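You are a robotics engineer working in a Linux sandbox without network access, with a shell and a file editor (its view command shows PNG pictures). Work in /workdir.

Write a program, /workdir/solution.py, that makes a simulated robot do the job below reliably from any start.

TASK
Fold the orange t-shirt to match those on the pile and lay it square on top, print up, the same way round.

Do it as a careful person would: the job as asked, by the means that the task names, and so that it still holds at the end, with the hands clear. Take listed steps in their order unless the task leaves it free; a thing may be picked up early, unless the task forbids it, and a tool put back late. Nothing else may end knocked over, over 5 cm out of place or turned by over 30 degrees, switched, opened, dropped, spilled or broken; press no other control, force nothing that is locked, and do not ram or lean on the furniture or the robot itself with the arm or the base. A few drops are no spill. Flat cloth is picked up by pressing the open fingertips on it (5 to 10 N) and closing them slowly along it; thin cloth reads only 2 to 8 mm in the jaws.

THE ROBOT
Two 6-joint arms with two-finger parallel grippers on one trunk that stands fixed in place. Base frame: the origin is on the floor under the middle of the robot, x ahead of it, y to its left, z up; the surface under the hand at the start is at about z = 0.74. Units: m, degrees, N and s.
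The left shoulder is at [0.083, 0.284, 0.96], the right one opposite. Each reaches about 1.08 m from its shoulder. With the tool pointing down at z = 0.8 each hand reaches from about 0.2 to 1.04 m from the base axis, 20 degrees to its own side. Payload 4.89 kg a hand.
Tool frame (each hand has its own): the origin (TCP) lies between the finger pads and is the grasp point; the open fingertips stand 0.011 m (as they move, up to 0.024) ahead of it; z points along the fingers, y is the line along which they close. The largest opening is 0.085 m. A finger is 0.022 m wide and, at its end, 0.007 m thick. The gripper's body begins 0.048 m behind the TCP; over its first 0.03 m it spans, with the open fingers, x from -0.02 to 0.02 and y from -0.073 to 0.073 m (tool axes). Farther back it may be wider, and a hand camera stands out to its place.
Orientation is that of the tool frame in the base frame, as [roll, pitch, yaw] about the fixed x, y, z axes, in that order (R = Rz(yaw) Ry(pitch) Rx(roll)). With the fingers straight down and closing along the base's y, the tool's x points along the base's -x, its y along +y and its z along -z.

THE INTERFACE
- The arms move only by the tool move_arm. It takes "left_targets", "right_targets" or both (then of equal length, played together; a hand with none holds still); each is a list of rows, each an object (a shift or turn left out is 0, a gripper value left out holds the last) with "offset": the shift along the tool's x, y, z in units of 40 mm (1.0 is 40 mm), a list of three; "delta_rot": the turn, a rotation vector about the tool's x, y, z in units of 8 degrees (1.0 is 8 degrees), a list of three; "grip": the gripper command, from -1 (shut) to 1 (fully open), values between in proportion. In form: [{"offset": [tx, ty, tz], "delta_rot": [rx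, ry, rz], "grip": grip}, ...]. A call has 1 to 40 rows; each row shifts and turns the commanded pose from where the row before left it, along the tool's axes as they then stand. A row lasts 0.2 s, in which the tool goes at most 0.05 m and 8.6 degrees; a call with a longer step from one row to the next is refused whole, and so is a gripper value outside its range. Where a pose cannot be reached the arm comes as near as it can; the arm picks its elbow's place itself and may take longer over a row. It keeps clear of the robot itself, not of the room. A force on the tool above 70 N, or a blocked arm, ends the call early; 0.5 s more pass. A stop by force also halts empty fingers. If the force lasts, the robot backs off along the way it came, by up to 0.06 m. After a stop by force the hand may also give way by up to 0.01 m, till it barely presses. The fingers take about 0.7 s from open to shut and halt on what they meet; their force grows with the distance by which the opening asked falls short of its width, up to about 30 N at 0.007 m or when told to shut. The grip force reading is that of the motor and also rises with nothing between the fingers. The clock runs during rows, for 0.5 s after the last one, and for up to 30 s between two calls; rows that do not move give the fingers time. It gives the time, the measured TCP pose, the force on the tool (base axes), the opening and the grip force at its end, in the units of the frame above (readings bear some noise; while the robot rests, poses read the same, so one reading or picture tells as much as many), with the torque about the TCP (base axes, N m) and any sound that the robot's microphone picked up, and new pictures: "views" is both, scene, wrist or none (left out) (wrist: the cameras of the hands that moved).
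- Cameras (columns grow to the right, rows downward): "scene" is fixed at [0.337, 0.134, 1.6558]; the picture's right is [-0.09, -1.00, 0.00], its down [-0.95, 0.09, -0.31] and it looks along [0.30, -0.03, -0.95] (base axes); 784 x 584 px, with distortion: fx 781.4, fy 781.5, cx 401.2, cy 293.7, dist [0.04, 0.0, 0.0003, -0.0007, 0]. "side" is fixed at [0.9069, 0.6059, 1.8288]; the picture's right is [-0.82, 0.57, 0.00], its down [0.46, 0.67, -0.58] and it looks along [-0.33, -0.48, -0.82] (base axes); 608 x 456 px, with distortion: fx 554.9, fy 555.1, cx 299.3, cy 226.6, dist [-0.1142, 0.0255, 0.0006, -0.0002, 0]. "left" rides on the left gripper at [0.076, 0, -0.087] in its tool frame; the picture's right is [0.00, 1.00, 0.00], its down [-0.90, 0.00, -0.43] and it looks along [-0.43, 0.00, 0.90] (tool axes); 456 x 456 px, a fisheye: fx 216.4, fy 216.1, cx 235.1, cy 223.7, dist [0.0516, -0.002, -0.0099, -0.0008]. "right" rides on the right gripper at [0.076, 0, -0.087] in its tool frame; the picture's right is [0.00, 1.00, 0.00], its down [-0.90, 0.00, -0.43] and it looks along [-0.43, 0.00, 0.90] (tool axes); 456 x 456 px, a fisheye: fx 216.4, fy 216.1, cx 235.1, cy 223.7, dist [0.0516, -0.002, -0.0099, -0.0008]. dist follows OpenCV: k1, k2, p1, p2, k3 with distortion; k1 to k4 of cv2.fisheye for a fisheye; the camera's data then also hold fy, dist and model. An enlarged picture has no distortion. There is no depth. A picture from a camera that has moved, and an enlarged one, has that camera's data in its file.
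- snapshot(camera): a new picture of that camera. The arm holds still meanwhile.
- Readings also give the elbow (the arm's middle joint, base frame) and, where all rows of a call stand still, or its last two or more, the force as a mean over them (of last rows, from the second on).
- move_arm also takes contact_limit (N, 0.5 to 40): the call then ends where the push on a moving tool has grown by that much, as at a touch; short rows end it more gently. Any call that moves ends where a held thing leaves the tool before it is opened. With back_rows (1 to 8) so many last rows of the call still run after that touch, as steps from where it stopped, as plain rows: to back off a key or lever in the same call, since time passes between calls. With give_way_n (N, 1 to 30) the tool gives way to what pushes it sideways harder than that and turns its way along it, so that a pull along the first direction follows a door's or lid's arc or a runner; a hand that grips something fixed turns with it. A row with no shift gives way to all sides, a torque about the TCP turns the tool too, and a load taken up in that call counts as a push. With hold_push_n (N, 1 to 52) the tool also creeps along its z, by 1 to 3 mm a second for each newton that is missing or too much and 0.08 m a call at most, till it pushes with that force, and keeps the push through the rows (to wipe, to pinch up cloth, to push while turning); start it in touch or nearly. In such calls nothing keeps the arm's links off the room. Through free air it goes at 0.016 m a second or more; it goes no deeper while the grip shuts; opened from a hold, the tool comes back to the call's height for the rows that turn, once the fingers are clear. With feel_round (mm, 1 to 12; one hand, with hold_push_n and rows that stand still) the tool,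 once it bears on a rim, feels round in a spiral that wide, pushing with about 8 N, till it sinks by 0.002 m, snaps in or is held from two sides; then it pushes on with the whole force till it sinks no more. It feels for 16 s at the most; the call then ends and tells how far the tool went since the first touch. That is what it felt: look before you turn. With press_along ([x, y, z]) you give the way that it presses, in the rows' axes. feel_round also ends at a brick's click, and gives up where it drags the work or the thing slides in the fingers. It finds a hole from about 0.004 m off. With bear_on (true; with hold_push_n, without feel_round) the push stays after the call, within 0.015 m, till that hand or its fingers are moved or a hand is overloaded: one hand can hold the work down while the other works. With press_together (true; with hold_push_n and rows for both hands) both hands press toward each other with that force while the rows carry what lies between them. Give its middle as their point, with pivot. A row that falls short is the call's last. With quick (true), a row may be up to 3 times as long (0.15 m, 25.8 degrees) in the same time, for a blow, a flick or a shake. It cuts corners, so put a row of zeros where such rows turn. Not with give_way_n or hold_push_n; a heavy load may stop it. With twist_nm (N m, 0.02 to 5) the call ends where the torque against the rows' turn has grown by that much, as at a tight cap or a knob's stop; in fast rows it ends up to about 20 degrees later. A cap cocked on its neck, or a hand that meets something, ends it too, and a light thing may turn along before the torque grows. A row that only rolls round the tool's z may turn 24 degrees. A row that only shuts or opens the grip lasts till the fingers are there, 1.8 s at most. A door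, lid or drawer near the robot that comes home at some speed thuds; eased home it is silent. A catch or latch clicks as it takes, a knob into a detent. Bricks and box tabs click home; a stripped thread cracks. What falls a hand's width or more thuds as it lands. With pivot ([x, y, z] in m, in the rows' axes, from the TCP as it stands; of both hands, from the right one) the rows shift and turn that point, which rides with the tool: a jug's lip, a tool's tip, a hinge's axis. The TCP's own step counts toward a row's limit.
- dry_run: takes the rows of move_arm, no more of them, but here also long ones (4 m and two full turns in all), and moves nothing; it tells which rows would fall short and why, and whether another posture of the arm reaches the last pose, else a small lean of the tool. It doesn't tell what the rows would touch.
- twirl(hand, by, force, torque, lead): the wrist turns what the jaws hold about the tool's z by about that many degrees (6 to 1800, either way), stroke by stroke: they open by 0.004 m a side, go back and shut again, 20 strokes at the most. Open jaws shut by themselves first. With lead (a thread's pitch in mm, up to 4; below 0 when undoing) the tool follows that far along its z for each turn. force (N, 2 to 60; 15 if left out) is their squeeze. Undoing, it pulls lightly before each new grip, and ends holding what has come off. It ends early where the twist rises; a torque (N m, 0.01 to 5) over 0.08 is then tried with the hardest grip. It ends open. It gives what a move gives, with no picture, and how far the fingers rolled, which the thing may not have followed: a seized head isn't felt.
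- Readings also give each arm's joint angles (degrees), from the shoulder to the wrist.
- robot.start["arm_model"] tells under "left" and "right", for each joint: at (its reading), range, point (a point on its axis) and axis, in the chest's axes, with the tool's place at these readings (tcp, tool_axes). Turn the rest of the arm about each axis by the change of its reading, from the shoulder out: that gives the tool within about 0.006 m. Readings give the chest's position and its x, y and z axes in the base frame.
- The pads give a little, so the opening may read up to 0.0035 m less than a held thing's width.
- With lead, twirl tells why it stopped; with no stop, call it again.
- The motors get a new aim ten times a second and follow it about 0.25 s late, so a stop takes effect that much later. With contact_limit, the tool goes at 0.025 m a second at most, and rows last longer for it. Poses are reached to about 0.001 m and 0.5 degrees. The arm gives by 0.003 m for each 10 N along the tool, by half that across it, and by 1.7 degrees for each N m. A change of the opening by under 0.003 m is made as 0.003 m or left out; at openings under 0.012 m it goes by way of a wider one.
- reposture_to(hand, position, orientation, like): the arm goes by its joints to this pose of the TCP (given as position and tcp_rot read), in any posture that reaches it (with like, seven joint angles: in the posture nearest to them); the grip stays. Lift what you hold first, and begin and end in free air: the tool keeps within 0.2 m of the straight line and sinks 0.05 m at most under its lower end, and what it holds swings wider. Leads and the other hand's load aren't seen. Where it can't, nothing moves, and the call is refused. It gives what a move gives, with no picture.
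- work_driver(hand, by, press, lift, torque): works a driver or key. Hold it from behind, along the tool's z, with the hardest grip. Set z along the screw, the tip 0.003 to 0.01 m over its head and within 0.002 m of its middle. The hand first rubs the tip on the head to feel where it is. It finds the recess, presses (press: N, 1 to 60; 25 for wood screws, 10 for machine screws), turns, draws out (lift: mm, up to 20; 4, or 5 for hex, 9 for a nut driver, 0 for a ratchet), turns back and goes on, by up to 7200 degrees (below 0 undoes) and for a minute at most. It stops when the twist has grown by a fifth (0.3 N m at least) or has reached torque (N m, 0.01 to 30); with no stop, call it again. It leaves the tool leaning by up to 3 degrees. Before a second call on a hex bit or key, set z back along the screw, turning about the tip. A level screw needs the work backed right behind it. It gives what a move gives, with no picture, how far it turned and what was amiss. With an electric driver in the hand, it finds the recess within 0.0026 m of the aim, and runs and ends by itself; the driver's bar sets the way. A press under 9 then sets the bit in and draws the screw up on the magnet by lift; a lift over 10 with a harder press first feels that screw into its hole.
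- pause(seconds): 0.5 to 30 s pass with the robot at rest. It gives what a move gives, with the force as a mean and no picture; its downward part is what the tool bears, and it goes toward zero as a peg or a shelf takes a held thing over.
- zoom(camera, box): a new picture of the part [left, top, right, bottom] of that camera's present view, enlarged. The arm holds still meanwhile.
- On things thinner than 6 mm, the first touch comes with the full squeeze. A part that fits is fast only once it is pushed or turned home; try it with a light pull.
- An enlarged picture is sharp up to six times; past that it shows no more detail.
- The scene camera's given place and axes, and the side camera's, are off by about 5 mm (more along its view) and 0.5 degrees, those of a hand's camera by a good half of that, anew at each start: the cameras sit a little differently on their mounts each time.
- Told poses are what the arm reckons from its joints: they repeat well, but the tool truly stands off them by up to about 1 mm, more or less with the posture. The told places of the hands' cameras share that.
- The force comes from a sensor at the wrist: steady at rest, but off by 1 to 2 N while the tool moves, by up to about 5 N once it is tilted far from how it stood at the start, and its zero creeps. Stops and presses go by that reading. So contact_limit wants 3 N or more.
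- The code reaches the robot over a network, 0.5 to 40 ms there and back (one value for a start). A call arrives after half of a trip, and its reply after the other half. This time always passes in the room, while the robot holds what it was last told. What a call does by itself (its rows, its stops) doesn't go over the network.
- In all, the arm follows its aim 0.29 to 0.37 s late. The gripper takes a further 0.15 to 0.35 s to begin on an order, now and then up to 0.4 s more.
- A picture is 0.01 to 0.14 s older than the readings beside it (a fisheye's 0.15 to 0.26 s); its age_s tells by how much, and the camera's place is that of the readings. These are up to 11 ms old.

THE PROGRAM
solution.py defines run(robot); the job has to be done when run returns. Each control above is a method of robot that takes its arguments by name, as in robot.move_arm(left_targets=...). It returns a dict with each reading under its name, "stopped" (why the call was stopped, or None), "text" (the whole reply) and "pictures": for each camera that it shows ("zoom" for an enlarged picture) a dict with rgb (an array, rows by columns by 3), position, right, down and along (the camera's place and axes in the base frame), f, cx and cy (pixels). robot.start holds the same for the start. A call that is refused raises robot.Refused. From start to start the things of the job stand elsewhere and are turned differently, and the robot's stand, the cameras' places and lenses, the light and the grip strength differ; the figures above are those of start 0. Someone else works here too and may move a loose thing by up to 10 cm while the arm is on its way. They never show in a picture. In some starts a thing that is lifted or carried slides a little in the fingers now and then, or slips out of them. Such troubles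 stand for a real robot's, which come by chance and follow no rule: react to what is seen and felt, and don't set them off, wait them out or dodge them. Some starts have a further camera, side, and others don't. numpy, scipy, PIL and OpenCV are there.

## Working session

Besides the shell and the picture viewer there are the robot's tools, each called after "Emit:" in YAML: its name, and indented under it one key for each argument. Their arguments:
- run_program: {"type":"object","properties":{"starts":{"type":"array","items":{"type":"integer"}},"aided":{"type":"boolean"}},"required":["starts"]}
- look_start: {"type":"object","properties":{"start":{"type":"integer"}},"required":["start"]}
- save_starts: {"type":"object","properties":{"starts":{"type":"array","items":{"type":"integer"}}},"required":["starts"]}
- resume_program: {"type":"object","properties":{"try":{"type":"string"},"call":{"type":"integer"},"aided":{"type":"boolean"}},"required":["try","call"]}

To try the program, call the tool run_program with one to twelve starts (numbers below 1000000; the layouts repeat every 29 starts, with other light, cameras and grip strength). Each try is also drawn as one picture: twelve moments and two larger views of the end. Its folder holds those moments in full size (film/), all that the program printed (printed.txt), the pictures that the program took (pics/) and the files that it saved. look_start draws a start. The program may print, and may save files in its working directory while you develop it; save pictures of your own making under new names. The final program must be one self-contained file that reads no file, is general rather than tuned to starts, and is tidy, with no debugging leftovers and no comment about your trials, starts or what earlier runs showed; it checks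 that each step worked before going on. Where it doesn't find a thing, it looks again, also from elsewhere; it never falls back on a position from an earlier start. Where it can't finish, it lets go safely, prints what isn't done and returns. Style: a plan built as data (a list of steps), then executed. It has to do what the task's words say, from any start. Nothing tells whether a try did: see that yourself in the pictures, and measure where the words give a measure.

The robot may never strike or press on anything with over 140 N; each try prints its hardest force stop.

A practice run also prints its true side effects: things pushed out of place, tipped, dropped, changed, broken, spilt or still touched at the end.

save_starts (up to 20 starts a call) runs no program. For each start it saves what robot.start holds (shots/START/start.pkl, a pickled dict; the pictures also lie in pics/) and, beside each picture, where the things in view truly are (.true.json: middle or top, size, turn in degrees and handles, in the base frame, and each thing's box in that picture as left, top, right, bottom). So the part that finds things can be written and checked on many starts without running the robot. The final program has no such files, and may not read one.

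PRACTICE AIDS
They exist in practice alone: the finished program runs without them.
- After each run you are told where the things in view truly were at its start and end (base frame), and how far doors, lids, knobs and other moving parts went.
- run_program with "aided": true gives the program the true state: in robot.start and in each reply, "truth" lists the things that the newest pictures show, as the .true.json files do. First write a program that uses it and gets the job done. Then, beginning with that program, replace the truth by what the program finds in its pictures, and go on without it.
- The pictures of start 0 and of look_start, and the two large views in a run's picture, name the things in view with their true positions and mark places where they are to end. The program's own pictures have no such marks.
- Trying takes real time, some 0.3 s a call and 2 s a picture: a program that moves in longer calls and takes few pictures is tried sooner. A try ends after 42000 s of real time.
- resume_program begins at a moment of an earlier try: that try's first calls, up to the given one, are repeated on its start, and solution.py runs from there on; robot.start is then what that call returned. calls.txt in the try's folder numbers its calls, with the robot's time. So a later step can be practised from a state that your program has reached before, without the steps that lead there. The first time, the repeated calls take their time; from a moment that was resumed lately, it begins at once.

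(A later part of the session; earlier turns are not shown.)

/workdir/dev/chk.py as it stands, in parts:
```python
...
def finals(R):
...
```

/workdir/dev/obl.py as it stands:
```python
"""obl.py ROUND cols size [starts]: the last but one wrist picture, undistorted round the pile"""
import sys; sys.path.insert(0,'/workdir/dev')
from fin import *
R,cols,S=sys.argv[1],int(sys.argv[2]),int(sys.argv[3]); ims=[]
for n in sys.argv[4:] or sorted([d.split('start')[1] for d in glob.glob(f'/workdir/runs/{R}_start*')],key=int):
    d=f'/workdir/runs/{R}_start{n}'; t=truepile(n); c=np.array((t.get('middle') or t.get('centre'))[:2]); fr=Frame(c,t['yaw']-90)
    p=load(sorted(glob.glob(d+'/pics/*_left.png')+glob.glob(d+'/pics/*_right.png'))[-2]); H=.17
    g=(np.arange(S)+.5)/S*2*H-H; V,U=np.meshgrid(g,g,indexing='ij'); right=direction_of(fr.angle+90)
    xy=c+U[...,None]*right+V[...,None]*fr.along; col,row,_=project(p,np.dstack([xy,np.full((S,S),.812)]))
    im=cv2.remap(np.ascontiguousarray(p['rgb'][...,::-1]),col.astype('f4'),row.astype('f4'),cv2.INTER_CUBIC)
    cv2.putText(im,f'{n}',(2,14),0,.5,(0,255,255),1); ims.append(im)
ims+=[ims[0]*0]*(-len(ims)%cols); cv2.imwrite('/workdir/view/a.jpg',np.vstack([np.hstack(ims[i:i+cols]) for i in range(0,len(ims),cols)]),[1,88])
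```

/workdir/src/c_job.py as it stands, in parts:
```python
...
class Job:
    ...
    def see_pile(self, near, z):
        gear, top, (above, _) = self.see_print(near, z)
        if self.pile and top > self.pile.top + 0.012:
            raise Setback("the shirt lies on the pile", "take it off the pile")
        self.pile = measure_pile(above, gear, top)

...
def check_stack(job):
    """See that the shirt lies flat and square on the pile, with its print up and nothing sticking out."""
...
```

View /workdir/view/a.jpg

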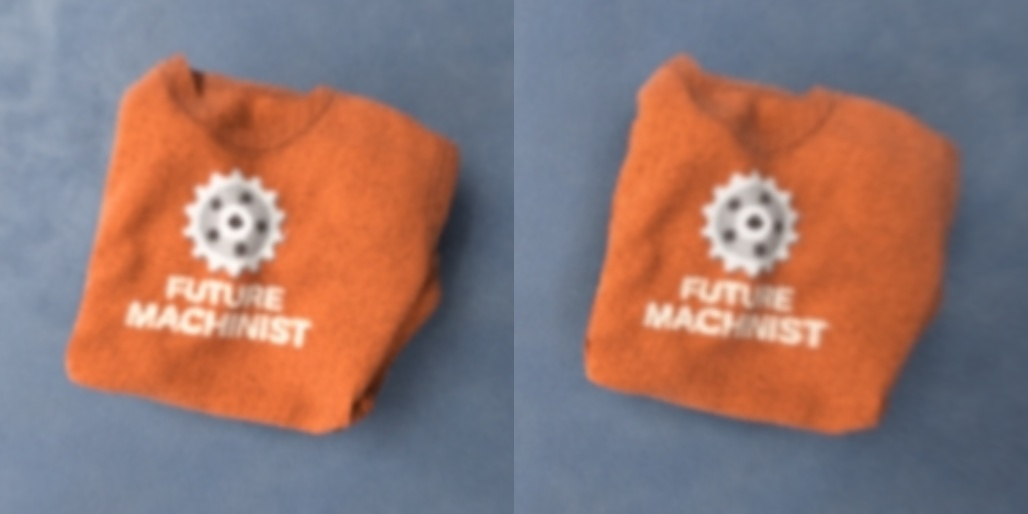

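```bash
cd /workdir; cat src/a_motion.py src/b_sight.py src/c_job.py > dev/solution_034.py; awk 'length>120' dev/solution_034.py; rm -rf dev/src_034; cp -r src dev/src_034; python3 - <<'E'
import sys; sys.path.insert(0,'/workdir/dev')
from chk import *
class J(Job):
    def __init__(s,pile,pics): s.pile=pile; s.pile_hand='left'; s.p=list(pics)
    def look(s,*a): return s.p.pop()
for R in ('032','033'):
  for n,pile,pics,gear,z in finals(R):
    try: print(n,end=' '); check_stack(J(pile,pics))
    except Setback as e: print('SETBACK',e)
j=J(None,pics); j.see_pile(pile.frame,.82); print(j.pile)
E
cp dev/solution_034.py solution.py
```

```text
112 The shirt reaches at most 2.2 cm over the pile's edges, its print lies 1.0 cm off the middle, and nothing sticks out by more than 1.1 cm.
113 The shirt reaches at most 1.4 cm over the pile's edges, its print lies 0.8 cm off the middle, and nothing sticks out by more than 0.7 cm.
114 The shirt reaches at most 1.5 cm over the pile's edges, its print lies 1.7 cm off the middle, and nothing sticks out by more than 1.2 cm.
115 The shirt reaches at most 2.1 cm over the pile's edges, its print lies 0.7 cm off the middle, and nothing sticks out by more than 0.8 cm.
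116 The shirt reaches at most 1.0 cm over the pile's edges, its print lies 0.4 cm off the middle, and nothing sticks out by more than 0.8 cm.
117 The shirt reaches at most 1.6 cm over the pile's edges, its print lies 0.4 cm off the middle, and nothing sticks out by more than 1.4 cm.
118 The shirt reaches at most 1.8 cm over the pile's edges, its print lies 1.3 cm off the middle, and nothing sticks out by more than 1.1 cm.
119 The shirt reaches at most 1.0 cm over the pile's edges, its print lies 0.7 cm off the middle, and nothing sticks out by more than 0.6 cm.
120 The shirt reaches at most 1.1 cm over the pile's edges, its print lies 1.0 cm off the middle, and nothing sticks out by more than 1.1 cm.
121 The shirt reaches at most 1.4 cm over the pile's edges, its print lies 0.7 cm off the middle, and nothing sticks out by more than 0.5 cm.
122 The shirt reaches at most 2.2 cm over the pile's edges, its print lies 0.0 cm off the middle, and nothing sticks out by more than 1.4 cm.
123 The shirt reaches at most 1.0 cm over the pile's edges, its print lies 0.7 cm off the middle, and nothing sticks out by more than 0.6 cm.
124 The shirt reaches at most 1.5 cm over the pile's edges, its print lies 1.0 cm off the middle, and nothing sticks out by more than 0.8 cm.
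125 The shirt reaches at most 1.5 cm over the pile's edges, its print lies 0.7 cm off the middle, and nothing sticks out by more than 0.9 cm.
126 The shirt reaches at most 1.4 cm over the pile's edges, its print lies 1.1 cm off the middle, and nothing sticks out by more than 0.6 cm.
127 The shirt reaches at most 1.1 cm over the pile's edges, its print lies 1.1 cm off the middle, and nothing sticks out by more than 0.7 cm.
128 The shirt reaches at most 1.1 cm over the pile's edges, its print lies 0.7 cm off the middle, and nothing sticks out by more than 0.3 cm.
129 The shirt reaches at most 1.1 cm over the pile's edges, its print lies 0.3 cm off the middle, and nothing sticks out by more than 0.5 cm.
130 The shirt reaches at most 1.6 cm over the pile's edges, its print lies 1.6 cm off the middle, and nothing sticks out by more than 0.7 cm.
131 The shirt reaches at most 1.2 cm over the pile's edges, its print lies 1.1 cm off the middle, and nothing sticks out by more than 1.1 cm.
132 SETBACK the shirt isn't folded neatly
133 The shirt reaches at most 0.8 cm over the pile's edges, its print lies 0.8 cm off the middle, and nothing sticks out by more than 0.7 cm.
134 The shirt reaches at most 1.2 cm over the pile's edges, its print lies 0.3 cm off the middle, and nothing sticks out by more than 0.7 cm.
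135 The shirt reaches at most 0.7 cm over the pile's edges, its print lies 0.7 cm off the middle, and nothing sticks out by more than 0.7 cm.
Pile(frame=Frame(origin=array([0.68211326, 0.28634036]), angle=np.float64(-6.0)), width=np.float64(0.21952351323524255), length=np.float64(0.24997432892129218), top=np.float64(0.8283773600369052))
```

Emit:
run_program:
  starts: [132,136,137,138,139,140,141,142,143,144,145,146]
  aided: false

```text
start 132: the program ran to its end; ended at 635 s after 330 calls; force stops 0; side effects: none; picture: runs/034_start132/film.png
truly, at the start (base frame, m): orange t-shirt middle [0.531, 0.047, 0.766], its own corners (two of the hem, then the upper outer ends) [[0.479, 0.017, 0.746], [0.499, 0.067, 0.742], [0.545, 0.015, 0.741], [0.51, 0.191, 0.747]], the middle of its top edge [0.566, 0.09, 0.742], 21% lying open; folded orange t-shirt middle [0.602, -0.209, 0.792], turned -100.0 degrees; folded orange t-shirt middle [0.607, -0.212, 0.771], turned -99.0 degrees; folded orange t-shirt middle [0.601, -0.218, 0.75], turned -102.0 degrees
truly, at the end (base frame, m): orange t-shirt middle [0.596, -0.2, 0.814], its own corners (two of the hem, then the upper outer ends) [[0.743, -0.126, 0.793], [0.683, -0.267, 0.818], [0.61, -0.298, 0.821], [0.625, -0.216, 0.81]], the middle of its top edge [0.718, -0.21, 0.806], 28% lying open
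Couldn't check the pile: the shirt isn't folded neatly.
Couldn't take the opposite tip: the right hand can't get at the shirt.
Couldn't take the opposite tip: the right hand can't get at the shirt.
Couldn't lay it out: no cloth in the left hand.
The shirt reaches at most 1.2 cm over the pile's edges, its print lies 1.9 cm off the middle, and nothing sticks out by more than 0.3 cm.
The shirt is folded and lies on the pile.

start 136: the program ran to its end; ended at 206 s after 106 calls; force stops 0; side effects: none; picture: runs/034_start136/film.png
truly, at the start (base frame, m): orange t-shirt middle [0.532, 0.077, 0.766], its own corners (two of the hem, then the upper outer ends) [[0.48, 0.049, 0.746], [0.502, 0.098, 0.742], [0.546, 0.045, 0.741], [0.517, 0.223, 0.747]], the middle of its top edge [0.569, 0.12, 0.742], 21% lying open; folded orange t-shirt middle [0.626, -0.259, 0.792], turned -69.0 degrees; folded orange t-shirt middle [0.629, -0.253, 0.771], turned -68.0 degrees; folded orange t-shirt middle [0.627, -0.258, 0.75], turned -70.0 degrees
truly, at the end (base frame, m): orange t-shirt middle [0.62, -0.256, 0.814], its own corners (two of the hem, then the upper outer ends) [[0.675, -0.146, 0.805], [0.743, -0.277, 0.808], [0.631, -0.283, 0.812], [0.647, -0.231, 0.81]], the middle of its top edge [0.742, -0.214, 0.798], 31% lying open
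The shirt reaches at most 1.4 cm over the pile's edges, its print lies 0.1 cm off the middle, and nothing sticks out by more than 0.6 cm.
The shirt is folded and lies on the pile.

start 137: the program ran to its end; ended at 182 s after 97 calls; force stops 0; side effects: none; picture: runs/034_start137/film.png
truly, at the start (base frame, m): orange t-shirt middle [0.779, -0.1, 0.766], its own corners (two of the hem, then the upper outer ends) [[0.831, -0.07, 0.746], [0.811, -0.12, 0.742], [0.765, -0.069, 0.741], [0.8, -0.245, 0.747]], the middle of its top edge [0.745, -0.144, 0.742], 21% lying open; folded orange t-shirt middle [0.7, 0.32, 0.792], turned 105.0 degrees; folded orange t-shirt middle [0.695, 0.309, 0.771], turned 106.0 degrees; folded orange t-shirt middle [0.698, 0.316, 0.75], turned 103.0 degrees
truly, at the end (base frame, m): orange t-shirt middle [0.691, 0.317, 0.814], its own corners (two of the hem, then the upper outer ends) [[0.624, 0.222, 0.806], [0.586, 0.351, 0.806], [0.651, 0.299, 0.819], [0.692, 0.243, 0.815]], the middle of its top edge [0.576, 0.283, 0.779], 29% lying open
The shirt reaches at most 1.0 cm over the pile's edges, its print lies 0.2 cm off the middle, and nothing sticks out by more than 0.9 cm.
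The shirt is folded and lies on the pile.

start 138: the program ran to its end; ended at 600 s after 315 calls; force stops 0; side effects: none; picture: runs/034_start138/film.png
truly, at the start (base frame, m): orange t-shirt middle [0.744, -0.046, 0.766], its own corners (two of the hem, then the upper outer ends) [[0.8, -0.025, 0.746], [0.771, -0.071, 0.742], [0.735, -0.012, 0.741], [0.739, -0.192, 0.747]], the middle of its top edge [0.702, -0.082, 0.742], 21% lying open; folded orange t-shirt middle [0.72, 0.418, 0.792], turned 113.0 degrees; folded orange t-shirt middle [0.717, 0.412, 0.771], turned 114.0 degrees; folded orange t-shirt middle [0.719, 0.419, 0.75], turned 111.0 degrees
truly, at the end (base frame, m): orange t-shirt middle [0.732, 0.417, 0.815], its own corners (two of the hem, then the upper outer ends) [[0.666, 0.322, 0.806], [0.63, 0.419, 0.806], [0.699, 0.441, 0.811], [0.72, 0.359, 0.816]], the middle of its top edge [0.598, 0.382, 0.797], 28% lying open
Couldn't check the pile: the shirt doesn't lie square on the pile.
Couldn't see that the hem lies open: the shirt hasn't come open.
Couldn't see that it lies flat: its print is up.
The shirt reaches at most 0.9 cm over the pile's edges, its print lies 1.4 cm off the middle, and nothing sticks out by more than 1.3 cm.
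The shirt reaches at most 1.2 cm over the pile's edges, its print lies 1.3 cm off the middle, and nothing sticks out by more than 1.4 cm.
The shirt is folded and lies on the pile.

start 139: the program ran to its end; ended at 271 s after 138 calls; force stops 0; side effects: none; picture: runs/034_start139/film.png
truly, at the start (base frame, m): orange t-shirt middle [0.719, 0.055, 0.766], its own corners (two of the hem, then the upper outer ends) [[0.778, 0.056, 0.746], [0.736, 0.022, 0.742], [0.722, 0.09, 0.741], [0.666, -0.081, 0.747]], the middle of its top edge [0.667, 0.034, 0.742], 21% lying open; folded orange t-shirt middle [0.737, 0.377, 0.792], turned 78.0 degrees; folded orange t-shirt middle [0.732, 0.381, 0.771], turned 79.0 degrees; folded orange t-shirt middle [0.738, 0.385, 0.75], turned 77.0 degrees
truly, at the end (base frame, m): orange t-shirt middle [0.744, 0.381, 0.815], its own corners (two of the hem, then the upper outer ends) [[0.641, 0.345, 0.807], [0.654, 0.452, 0.808], [0.724, 0.414, 0.812], [0.709, 0.327, 0.818]], the middle of its top edge [0.618, 0.421, 0.799], 28% lying open
Couldn't see that the hem lies open: the shirt hasn't come open.
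The shirt reaches at most 1.2 cm over the pile's edges, its print lies 1.5 cm off the middle, and nothing sticks out by more than 0.7 cm.
The shirt is folded and lies on the pile.

start 140: the program ran to its end; ended at 452 s after 222 calls; force stops 0; side effects: none; picture: runs/034_start140/film.png
truly, at the start (base frame, m): orange t-shirt middle [0.631, 0.002, 0.766], its own corners (two of the hem, then the upper outer ends) [[0.571, 0.003, 0.746], [0.614, 0.035, 0.742], [0.627, -0.033, 0.741], [0.688, 0.136, 0.747]], the middle of its top edge [0.683, 0.021, 0.742], 21% lying open; folded orange t-shirt middle [0.591, -0.357, 0.792], turned -76.0 degrees; folded orange t-shirt middle [0.596, -0.346, 0.771], turned -75.0 degrees; folded orange t-shirt middle [0.593, -0.353, 0.75], turned -78.0 degrees
truly, at the end (base frame, m): orange t-shirt middle [0.578, -0.359, 0.815], its own corners (two of the hem, then the upper outer ends) [[0.644, -0.259, 0.804], [0.699, -0.389, 0.808], [0.606, -0.409, 0.81], [0.618, -0.313, 0.807]], the middle of its top edge [0.703, -0.333, 0.804], 29% lying open; folded orange t-shirt middle [0.591, -0.357, 0.792], turned -76.0 degrees; folded orange t-shirt middle [0.596, -0.346, 0.771], turned -75.0 degrees
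Couldn't see that the hem lies open: the shirt hasn't come open.
Couldn't see that the hem lies open: the shirt hasn't come open.
Couldn't lay it out: stopped in row 2 (left hand): the held thing left the tool; the commanded pose is now the measured one.
The shirt reaches at most 0.9 cm over the pile's edges, its print lies 0.1 cm off the middle, and nothing sticks out by more than 1.3 cm.
The shirt is folded and lies on the pile.

start 141: the program ran to its end; ended at 230 s after 130 calls; force stops 0; side effects: none; picture: runs/034_start141/film.png
truly, at the start (base frame, m): orange t-shirt middle [0.738, 0.009, 0.766], its own corners (two of the hem, then the upper outer ends) [[0.68, -0.005, 0.746], [0.714, 0.037, 0.742], [0.743, -0.025, 0.741], [0.76, 0.154, 0.747]], the middle of its top edge [0.784, 0.041, 0.742], 20% lying open; folded orange t-shirt middle [0.761, -0.403, 0.792], turned -99.0 degrees
truly, at the end (base frame, m): orange t-shirt middle [0.751, -0.391, 0.814], its own corners (two of the hem, then the upper outer ends) [[0.854, -0.346, 0.807], [0.823, -0.482, 0.805], [0.772, -0.408, 0.813], [0.788, -0.349, 0.812]], the middle of its top edge [0.88, -0.405, 0.791], 31% lying open
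The shirt reaches at most 1.9 cm over the pile's edges, its print lies 1.0 cm off the middle, and nothing sticks out by more than 0.8 cm.
The shirt reaches at most 1.9 cm over the pile's edges, its print lies 1.0 cm off the middle, and nothing sticks out by more than 0.8 cm.
The shirt is folded and lies on the pile.

start 142: the program ran to its end; ended at 219 s after 117 calls; force stops 0; side effects: none; picture: runs/034_start142/film.png
truly, at the start (base frame, m): orange t-shirt middle [0.556, 0.1, 0.766], its own corners (two of the hem, then the upper outer ends) [[0.51, 0.061, 0.746], [0.521, 0.114, 0.742], [0.575, 0.071, 0.741], [0.511, 0.239, 0.747]], the middle of its top edge [0.583, 0.148, 0.742], 20% lying open; folded orange t-shirt middle [0.593, -0.257, 0.792], turned -64.0 degrees; folded orange t-shirt middle [0.596, -0.251, 0.771], turned -63.0 degrees; folded orange t-shirt middle [0.594, -0.259, 0.75], turned -66.0 degrees
truly, at the end (base frame, m): orange t-shirt middle [0.587, -0.253, 0.815], its own corners (two of the hem, then the upper outer ends) [[0.643, -0.149, 0.808], [0.696, -0.27, 0.807], [0.632, -0.291, 0.811], [0.594, -0.198, 0.815]], the middle of its top edge [0.703, -0.198, 0.8], 29% lying open
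The shirt reaches at most 1.5 cm over the pile's edges, its print lies 0.3 cm off the middle, and nothing sticks out by more than 1.5 cm.
The shirt is folded and lies on the pile.

start 143: the program ran to its end; ended at 294 s after 158 calls; force stops 0; side effects: none; picture: runs/034_start143/film.png
truly, at the start (base frame, m): orange t-shirt middle [0.392, -0.023, 0.766], its own corners (two of the hem, then the upper outer ends) [[0.35, -0.066, 0.746], [0.356, -0.012, 0.742], [0.414, -0.049, 0.741], [0.331, 0.111, 0.747]], the middle of its top edge [0.413, 0.029, 0.742], 20% lying open; folded orange t-shirt middle [0.406, -0.336, 0.792], turned -99.0 degrees; folded orange t-shirt middle [0.411, -0.339, 0.771], turned -98.0 degrees; folded orange t-shirt middle [0.404, -0.346, 0.75], turned -101.0 degrees
truly, at the end (base frame, m): orange t-shirt middle [0.405, -0.338, 0.815], its own corners (two of the hem, then the upper outer ends) [[0.542, -0.291, 0.809], [0.486, -0.416, 0.814], [0.435, -0.401, 0.824], [0.45, -0.294, 0.811]], the middle of its top edge [0.523, -0.355, 0.804], 28% lying open; folded orange t-shirt middle [0.406, -0.336, 0.792], turned -99.0 degrees; folded orange t-shirt middle [0.411, -0.339, 0.771], turned -98.0 degrees; folded orange t-shirt middle [0.404, -0.346, 0.75], turned -101.0 degrees
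Couldn't see that the hem lies open: the shirt hasn't come open.
The shirt reaches at most 1.0 cm over the pile's edges, its print lies 0.0 cm off the middle, and nothing sticks out by more than 1.0 cm.
The shirt is folded and lies on the pile.

start 144: the program ran to its end; ended at 189 s after 107 calls; force stops 0; side effects: none; picture: runs/034_start144/film.png
truly, at the start (base frame, m): orange t-shirt middle [0.662, 0.147, 0.766], its own corners (two of the hem, then the upper outer ends) [[0.603, 0.136, 0.746], [0.639, 0.176, 0.742], [0.665, 0.112, 0.741], [0.691, 0.29, 0.747]], the middle of its top edge [0.709, 0.176, 0.742], 20% lying open; folded orange t-shirt middle [0.653, -0.3, 0.792], turned -83.0 degrees; folded orange t-shirt middle [0.66, -0.289, 0.771], turned -82.0 degrees; folded orange t-shirt middle [0.655, -0.297, 0.75], turned -85.0 degrees
truly, at the end (base frame, m): orange t-shirt middle [0.646, -0.301, 0.814], its own corners (two of the hem, then the upper outer ends) [[0.747, -0.219, 0.807], [0.771, -0.351, 0.807], [0.673, -0.343, 0.814], [0.663, -0.26, 0.812]], the middle of its top edge [0.77, -0.288, 0.803], 28% lying open
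The shirt reaches at most 0.8 cm over the pile's edges, its print lies 0.6 cm off the middle, and nothing sticks out by more than 0.7 cm.
The shirt is folded and lies on the pile.

start 145: the program ran to its end; ended at 198 s after 105 calls; force stops 0; side effects: none; picture: runs/034_start145/film.png
truly, at the start (base frame, m): orange t-shirt middle [0.629, 0.073, 0.766], its own corners (two of the hem, then the upper outer ends) [[0.57, 0.067, 0.746], [0.609, 0.104, 0.742], [0.629, 0.038, 0.741], [0.67, 0.213, 0.747]], the middle of its top edge [0.679, 0.098, 0.742], 21% lying open; folded orange t-shirt middle [0.668, -0.303, 0.792], turned -117.0 degrees; folded orange t-shirt middle [0.674, -0.298, 0.771], turned -116.0 degrees; folded orange t-shirt middle [0.667, -0.3, 0.75], turned -118.0 degrees
truly, at the end (base frame, m): orange t-shirt middle [0.666, -0.304, 0.815], its own corners (two of the hem, then the upper outer ends) [[0.812, -0.284, 0.81], [0.723, -0.41, 0.808], [0.641, -0.353, 0.813], [0.727, -0.273, 0.816]], the middle of its top edge [0.777, -0.36, 0.798], 28% lying open
The shirt reaches at most 0.8 cm over the pile's edges, its print lies 0.2 cm off the middle, and nothing sticks out by more than 0.4 cm.
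The shirt is folded and lies on the pile.

start 146: the program ran to its end; ended at 184 s after 97 calls; force stops 0; side effects: none; picture: runs/034_start146/film.png
truly, at the start (base frame, m): orange t-shirt middle [0.744, 0.036, 0.766], its own corners (two of the hem, then the upper outer ends) [[0.796, 0.067, 0.746], [0.776, 0.017, 0.742], [0.73, 0.068, 0.741], [0.766, -0.108, 0.747]], the middle of its top edge [0.71, -0.007, 0.742], 20% lying open; folded orange t-shirt middle [0.693, 0.375, 0.792], turned 119.0 degrees; folded orange t-shirt middle [0.692, 0.369, 0.771], turned 120.0 degrees; folded orange t-shirt middle [0.693, 0.377, 0.75], turned 118.0 degrees
truly, at the end (base frame, m): orange t-shirt middle [0.714, 0.377, 0.814], its own corners (two of the hem, then the upper outer ends) [[0.655, 0.256, 0.815], [0.591, 0.368, 0.807], [0.667, 0.416, 0.811], [0.709, 0.351, 0.813]], the middle of its top edge [0.604, 0.312, 0.804], 28% lying open
The shirt reaches at most 1.3 cm over the pile's edges, its print lies 0.7 cm off the middle, and nothing sticks out by more than 0.8 cm.
The shirt is folded and lies on the pile.
```

```bash
cd /workdir; cmp solution.py dev/solution_034.py && echo same; python3 dev/fin.py 034 4 420 && cp view/a.jpg view/fin034.jpg; python3 dev/obl.py 034 4 420 && cp view/a.jpg view/obl034.jpg; python3 dev/m32.py 034; cp view/a.jpg view/m034.jpg
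```

```text
same
132 dv   8 neck  19 mid   1  -1  -0   0  -1 w 200 202 204 202 204 | pile w,l 214 239 err u,v,a   1   3  0 | gear  19   1 skew -2 mid  13   8   5   5   3 w 206 212 213 209 207
136 dv  -2 neck  22 mid   2   1  -1  -0   1 w 224 230 231 227 226 | pile w,l 213 238 err u,v,a   2   2  0 | gear  -1 -13 skew  3 mid  -3  -3   0   3   6 w 227 236 233 222 225
137 dv   2 neck  -3 mid   1   1   1   0   0 w 218 214 210 206 206 | pile w,l 211 236 err u,v,a  -2  -7  0 | gear   2 -31 skew  0 mid   2   2   1   3   5 w 224 225 222 208 205
138 dv  -5 neck  12 mid   2   0  -0  -1   0 w 188 188 186 190 192 | pile w,l 211 235 err u,v,a  -8 -27  2 | gear  14 -17 skew -6 mid  11   6   4   4   3 w 198 207 202 195 196
139 dv  -4 neck   3 mid  -3   0   1   2   3 w 206 208 206 200 202 | pile w,l 213 238 err u,v,a  -4  -6  0 | gear  15 -16 skew -2 mid   9   9   8   8   8 w 216 216 213 205 200
140 dv  -3 neck  25 mid  -0  -0   0  -1   2 w 204 210 206 202 206 | pile w,l 211 237 err u,v,a  -1   3  0 | gear  -1  -5 skew  2 mid  -8  -4  -0  -2   3 w 201 212 215 207 210
141 dv  -8 neck  -0 mid   2   0  -1  -1  -0 w 220 224 220 216 220 | pile w,l 215 240 err u,v,a   5  55 -2 | gear  11 -19 skew -2 mid   6   7   7   6   4 w 220 235 227 219 213
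142 dv -11 neck -10 mid  -2  -1  -0   2   4 w 210 209 207 208 211 | pile w,l 213 238 err u,v,a   2   3 -0 | gear   4 -15 skew  2 mid   1   5   7   4   6 w 206 222 215 203 204
143 dv  -4 neck  -6 mid   1   1  -1   0   0 w 206 209 209 210 216 | pile w,l 214 239 err u,v,a   1  -4 -1 | gear  -1  -7 skew -2 mid  -1  -5  -2  -1  -2 w 216 220 214 205 206
144 dv   1 neck   0 mid   3   1  -1  -1   1 w 204 208 208 212 214 | pile w,l 215 238 err u,v,a   2  -1 -0 | gear  -6  -4 skew  0 mid  -4  -4  -2   0   1 w 214 213 211 204 207
145 dv   1 neck  11 mid   3   1  -1  -1   0 w 201 201 202 205 208 | pile w,l 214 240 err u,v,a   2  -2  0 | gear  -2 -10 skew  2 mid  -2  -4  -3  -1  -1 w 201 209 211 206 202
146 dv   1 neck  17 mid   0  -0   1   1  -1 w 208 208 206 202 202 | pile w,l 216 241 err u,v,a  -7   1  0 | gear  -6   1 skew -2 mid  -5  -6  -6  -6 -10 w 210 217 213 206 204
```

View /workdir/view/fin034.jpg

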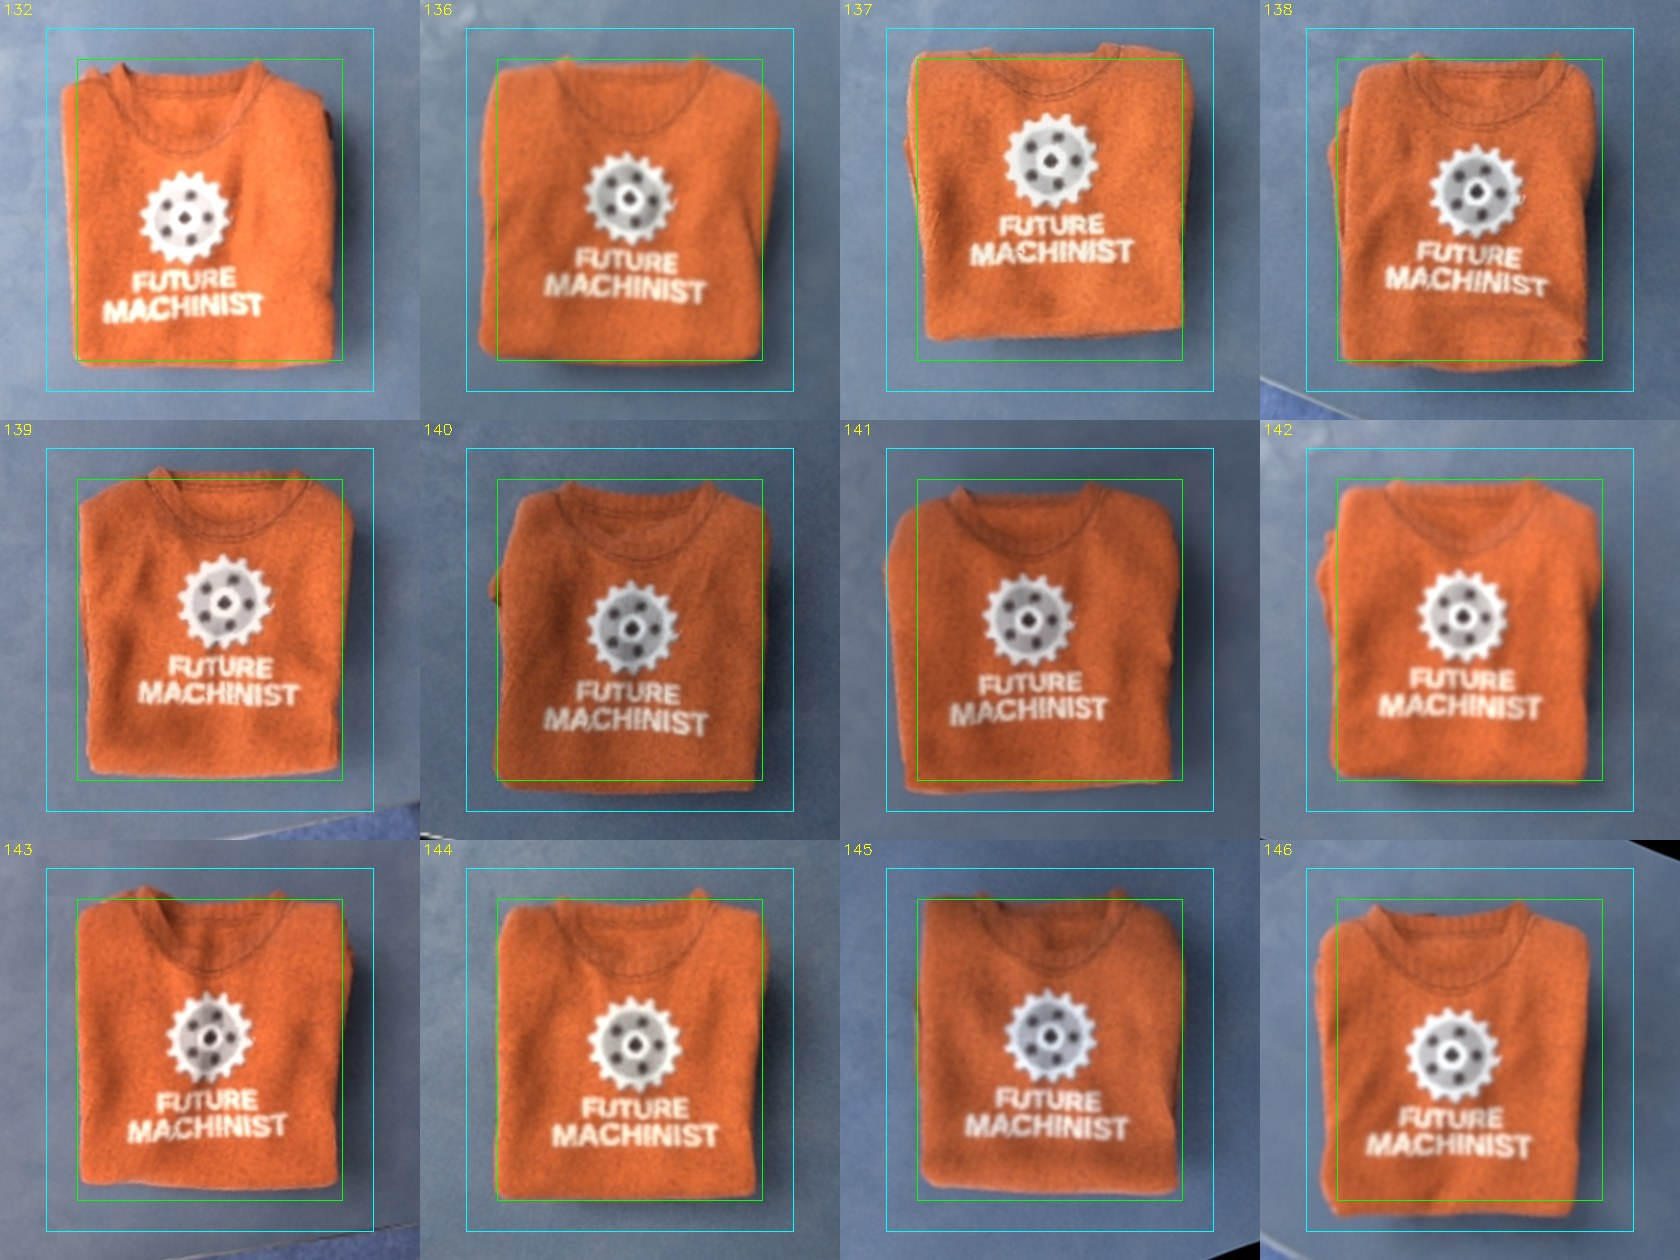

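View /workdir/view/obl034.jpg

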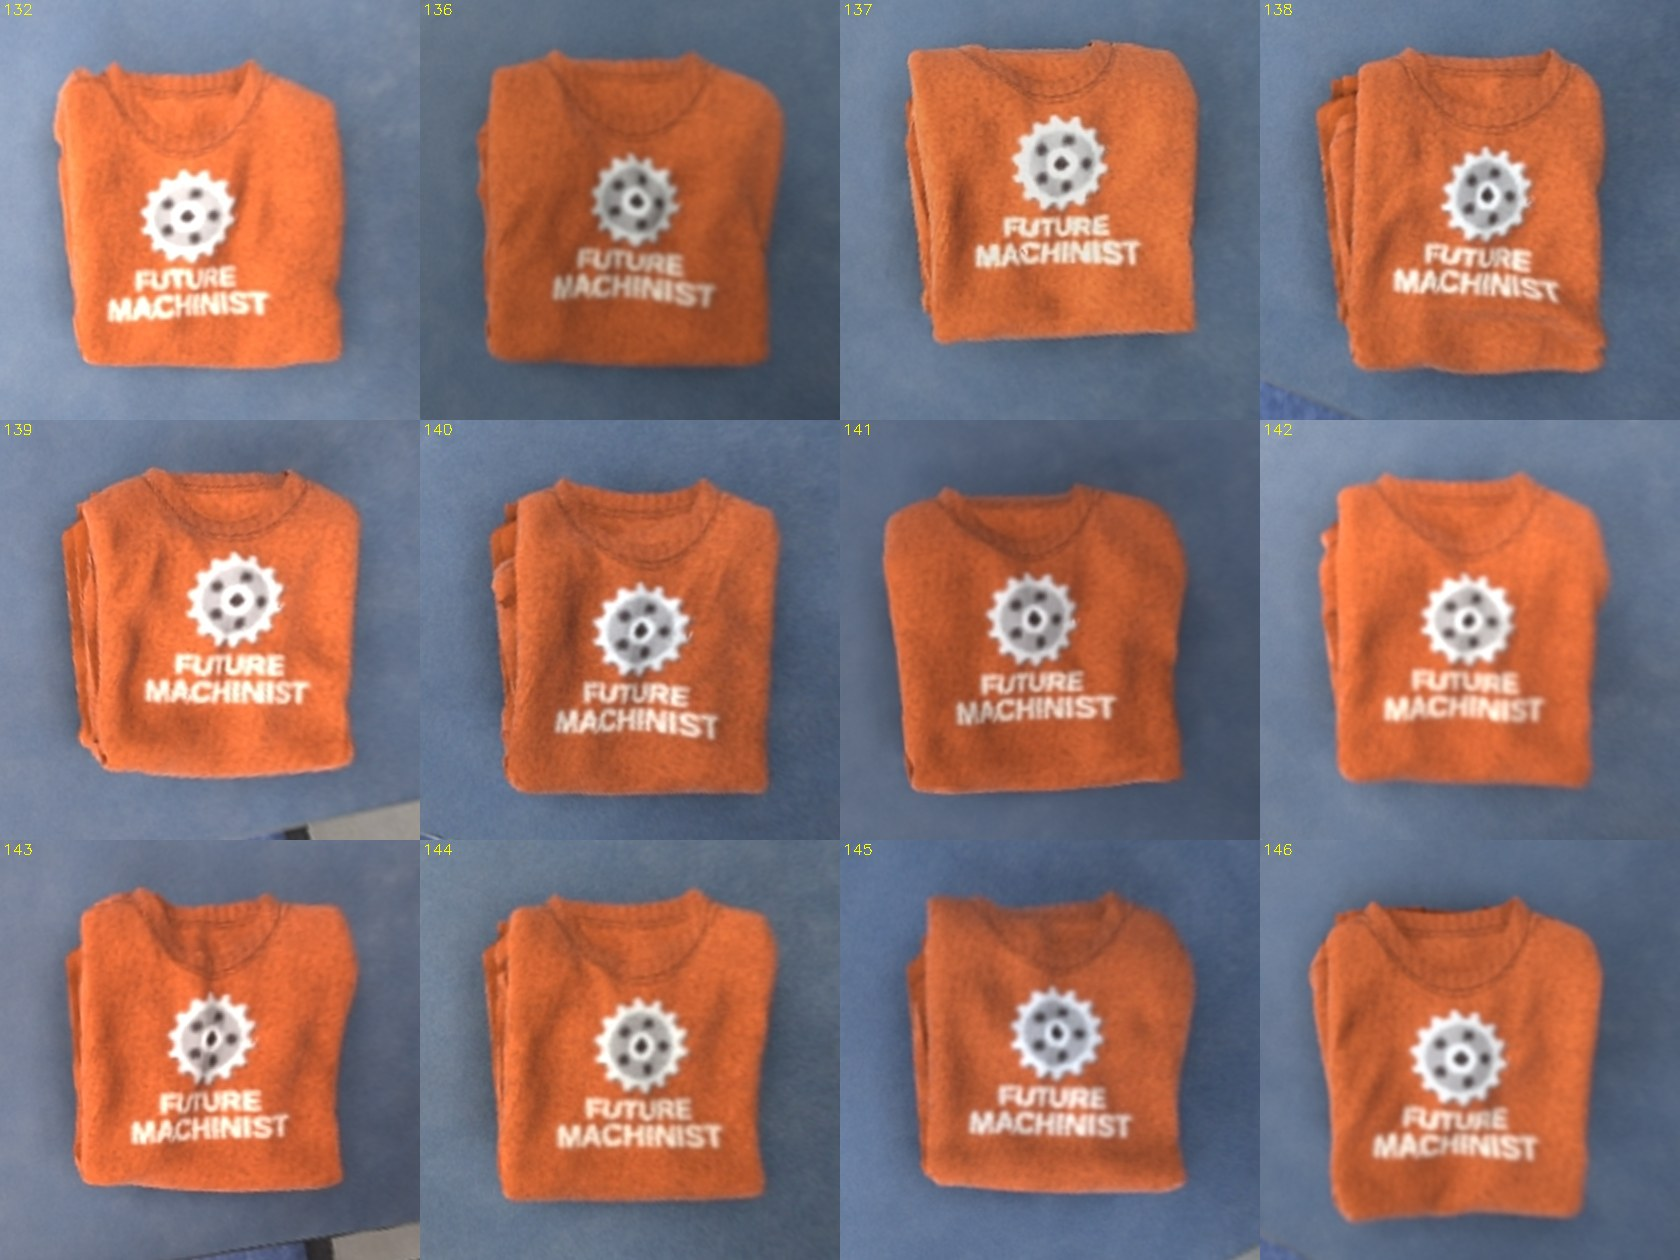

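```bash
cd /workdir; python3 - <<'E'
import cv2,numpy as np
ims=[]
for n in (137,141,142):
    im=cv2.imread(f'runs/034_start{n}/film.png')[600:]; cv2.putText(im,str(n),(2,20),0,.7,(0,255,255),2); ims.append(im)
cv2.imwrite('view/a.jpg',np.vstack(ims),[1,90])
E
cmp solution.py runs/034_start146/solution.py && echo "same as the one run"; grep -nE 'open\(|imread|imwrite|truth|pickle|import os|start [0-9]|TODO|debug' solution.py; grep -n '#' solution.py | cut -c1-130; wc -l solution.py
```

```text
same as the one run
69:# ---------------------------------------------------------------- the arms
73:MAX_STRETCH = 0.806     # of upper arm and forearm together, with a little to spare
369:# ---------------------------------------------------------------- the pictures
371:# Half the outline of the flat shirt, as (u, v) from the middle between the neck's ends.
373:GEAR_V = 0.115          # of the gear in its print
655:# ---------------------------------------------------------------- the job
657:TOLERANCE = 0.025       # of the folded shirt's size and edges
658:MAX_BULGE = 0.015       # of what sticks out of it
659:PILE_SIDE = 0.005       # what the pile's own side adds to that, seen aslant
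662:SETTLING = 0.005        # the folded shirt grows by this much each way as it is turned over
673:        self.table = None       # its least and greatest (x, y)
675:        self.home = None        # where the pile lay before the hands pushed it
676:        self.work = None        # the frame in which the shirt is to be spread
677:        self.folding = None     # the frame in which it is to be folded
678:        self.seen = None        # the shirt's patch at the last look
679:        self.shirt = None       # the frame in which it lies
680:        self.span = self.grips = None   # how the folded shirt is held
681:        self.corners = None     # for each hand, a corner of the hem and the way in from it
682:        self.to_tip = None      # the way from the shirt's middle to the tip to hang it from next, if known
761:# ---- finding things
854:# ---- spreading the shirt
972:# ---- folding it
1070:# ---- laying it on the pile
1322 solution.py
```

View /workdir/view/a.jpg

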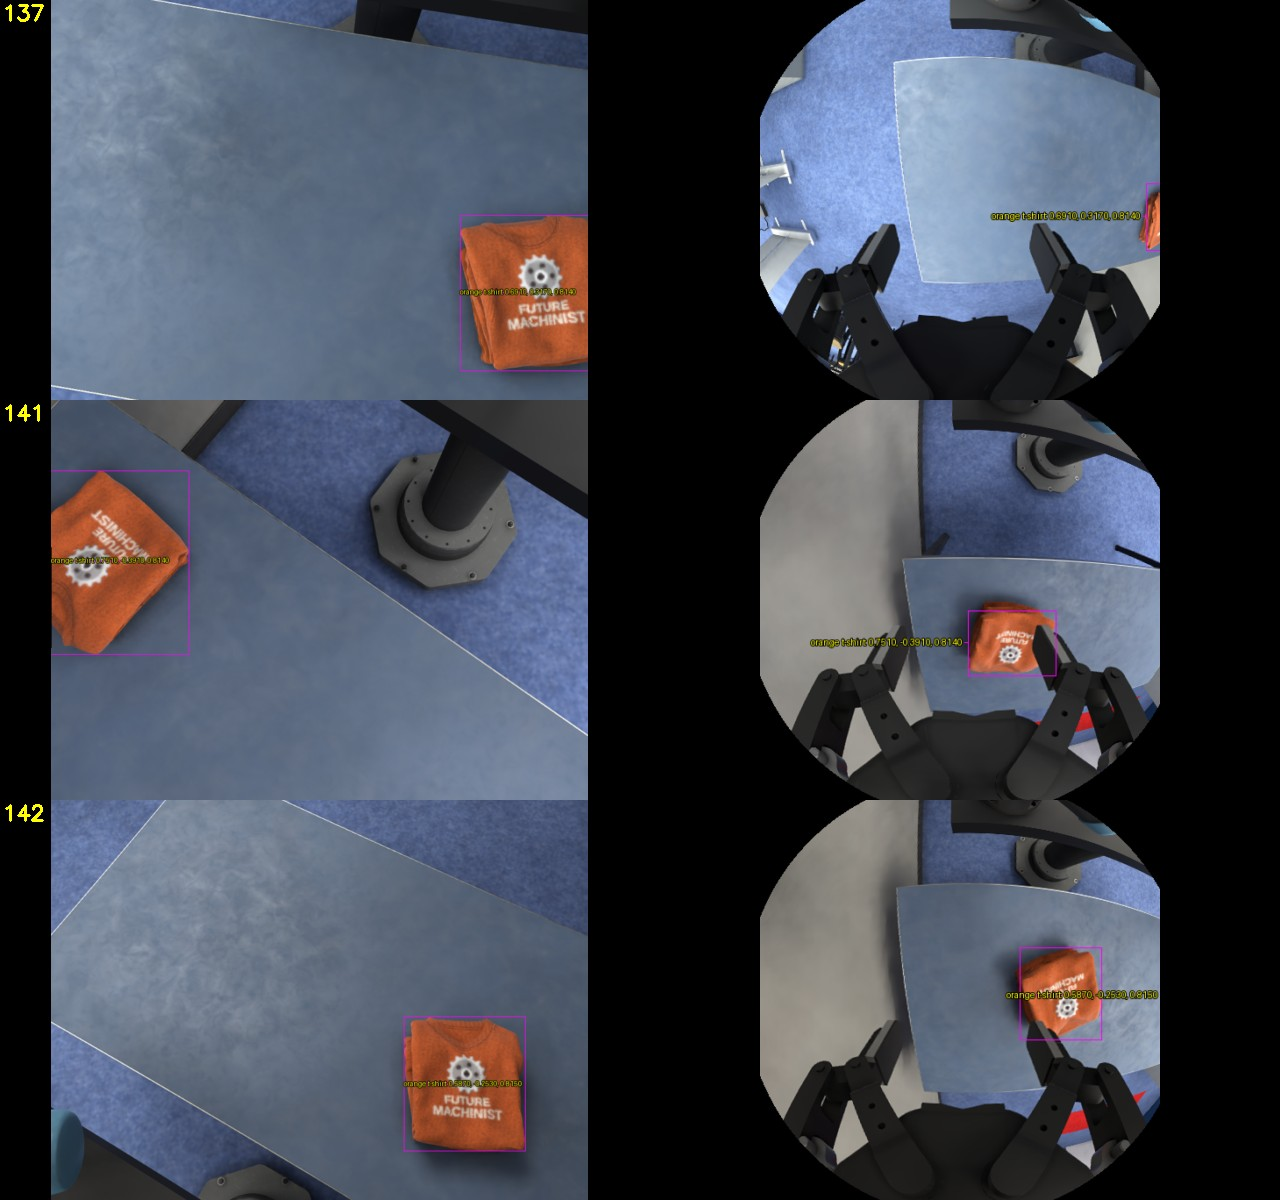

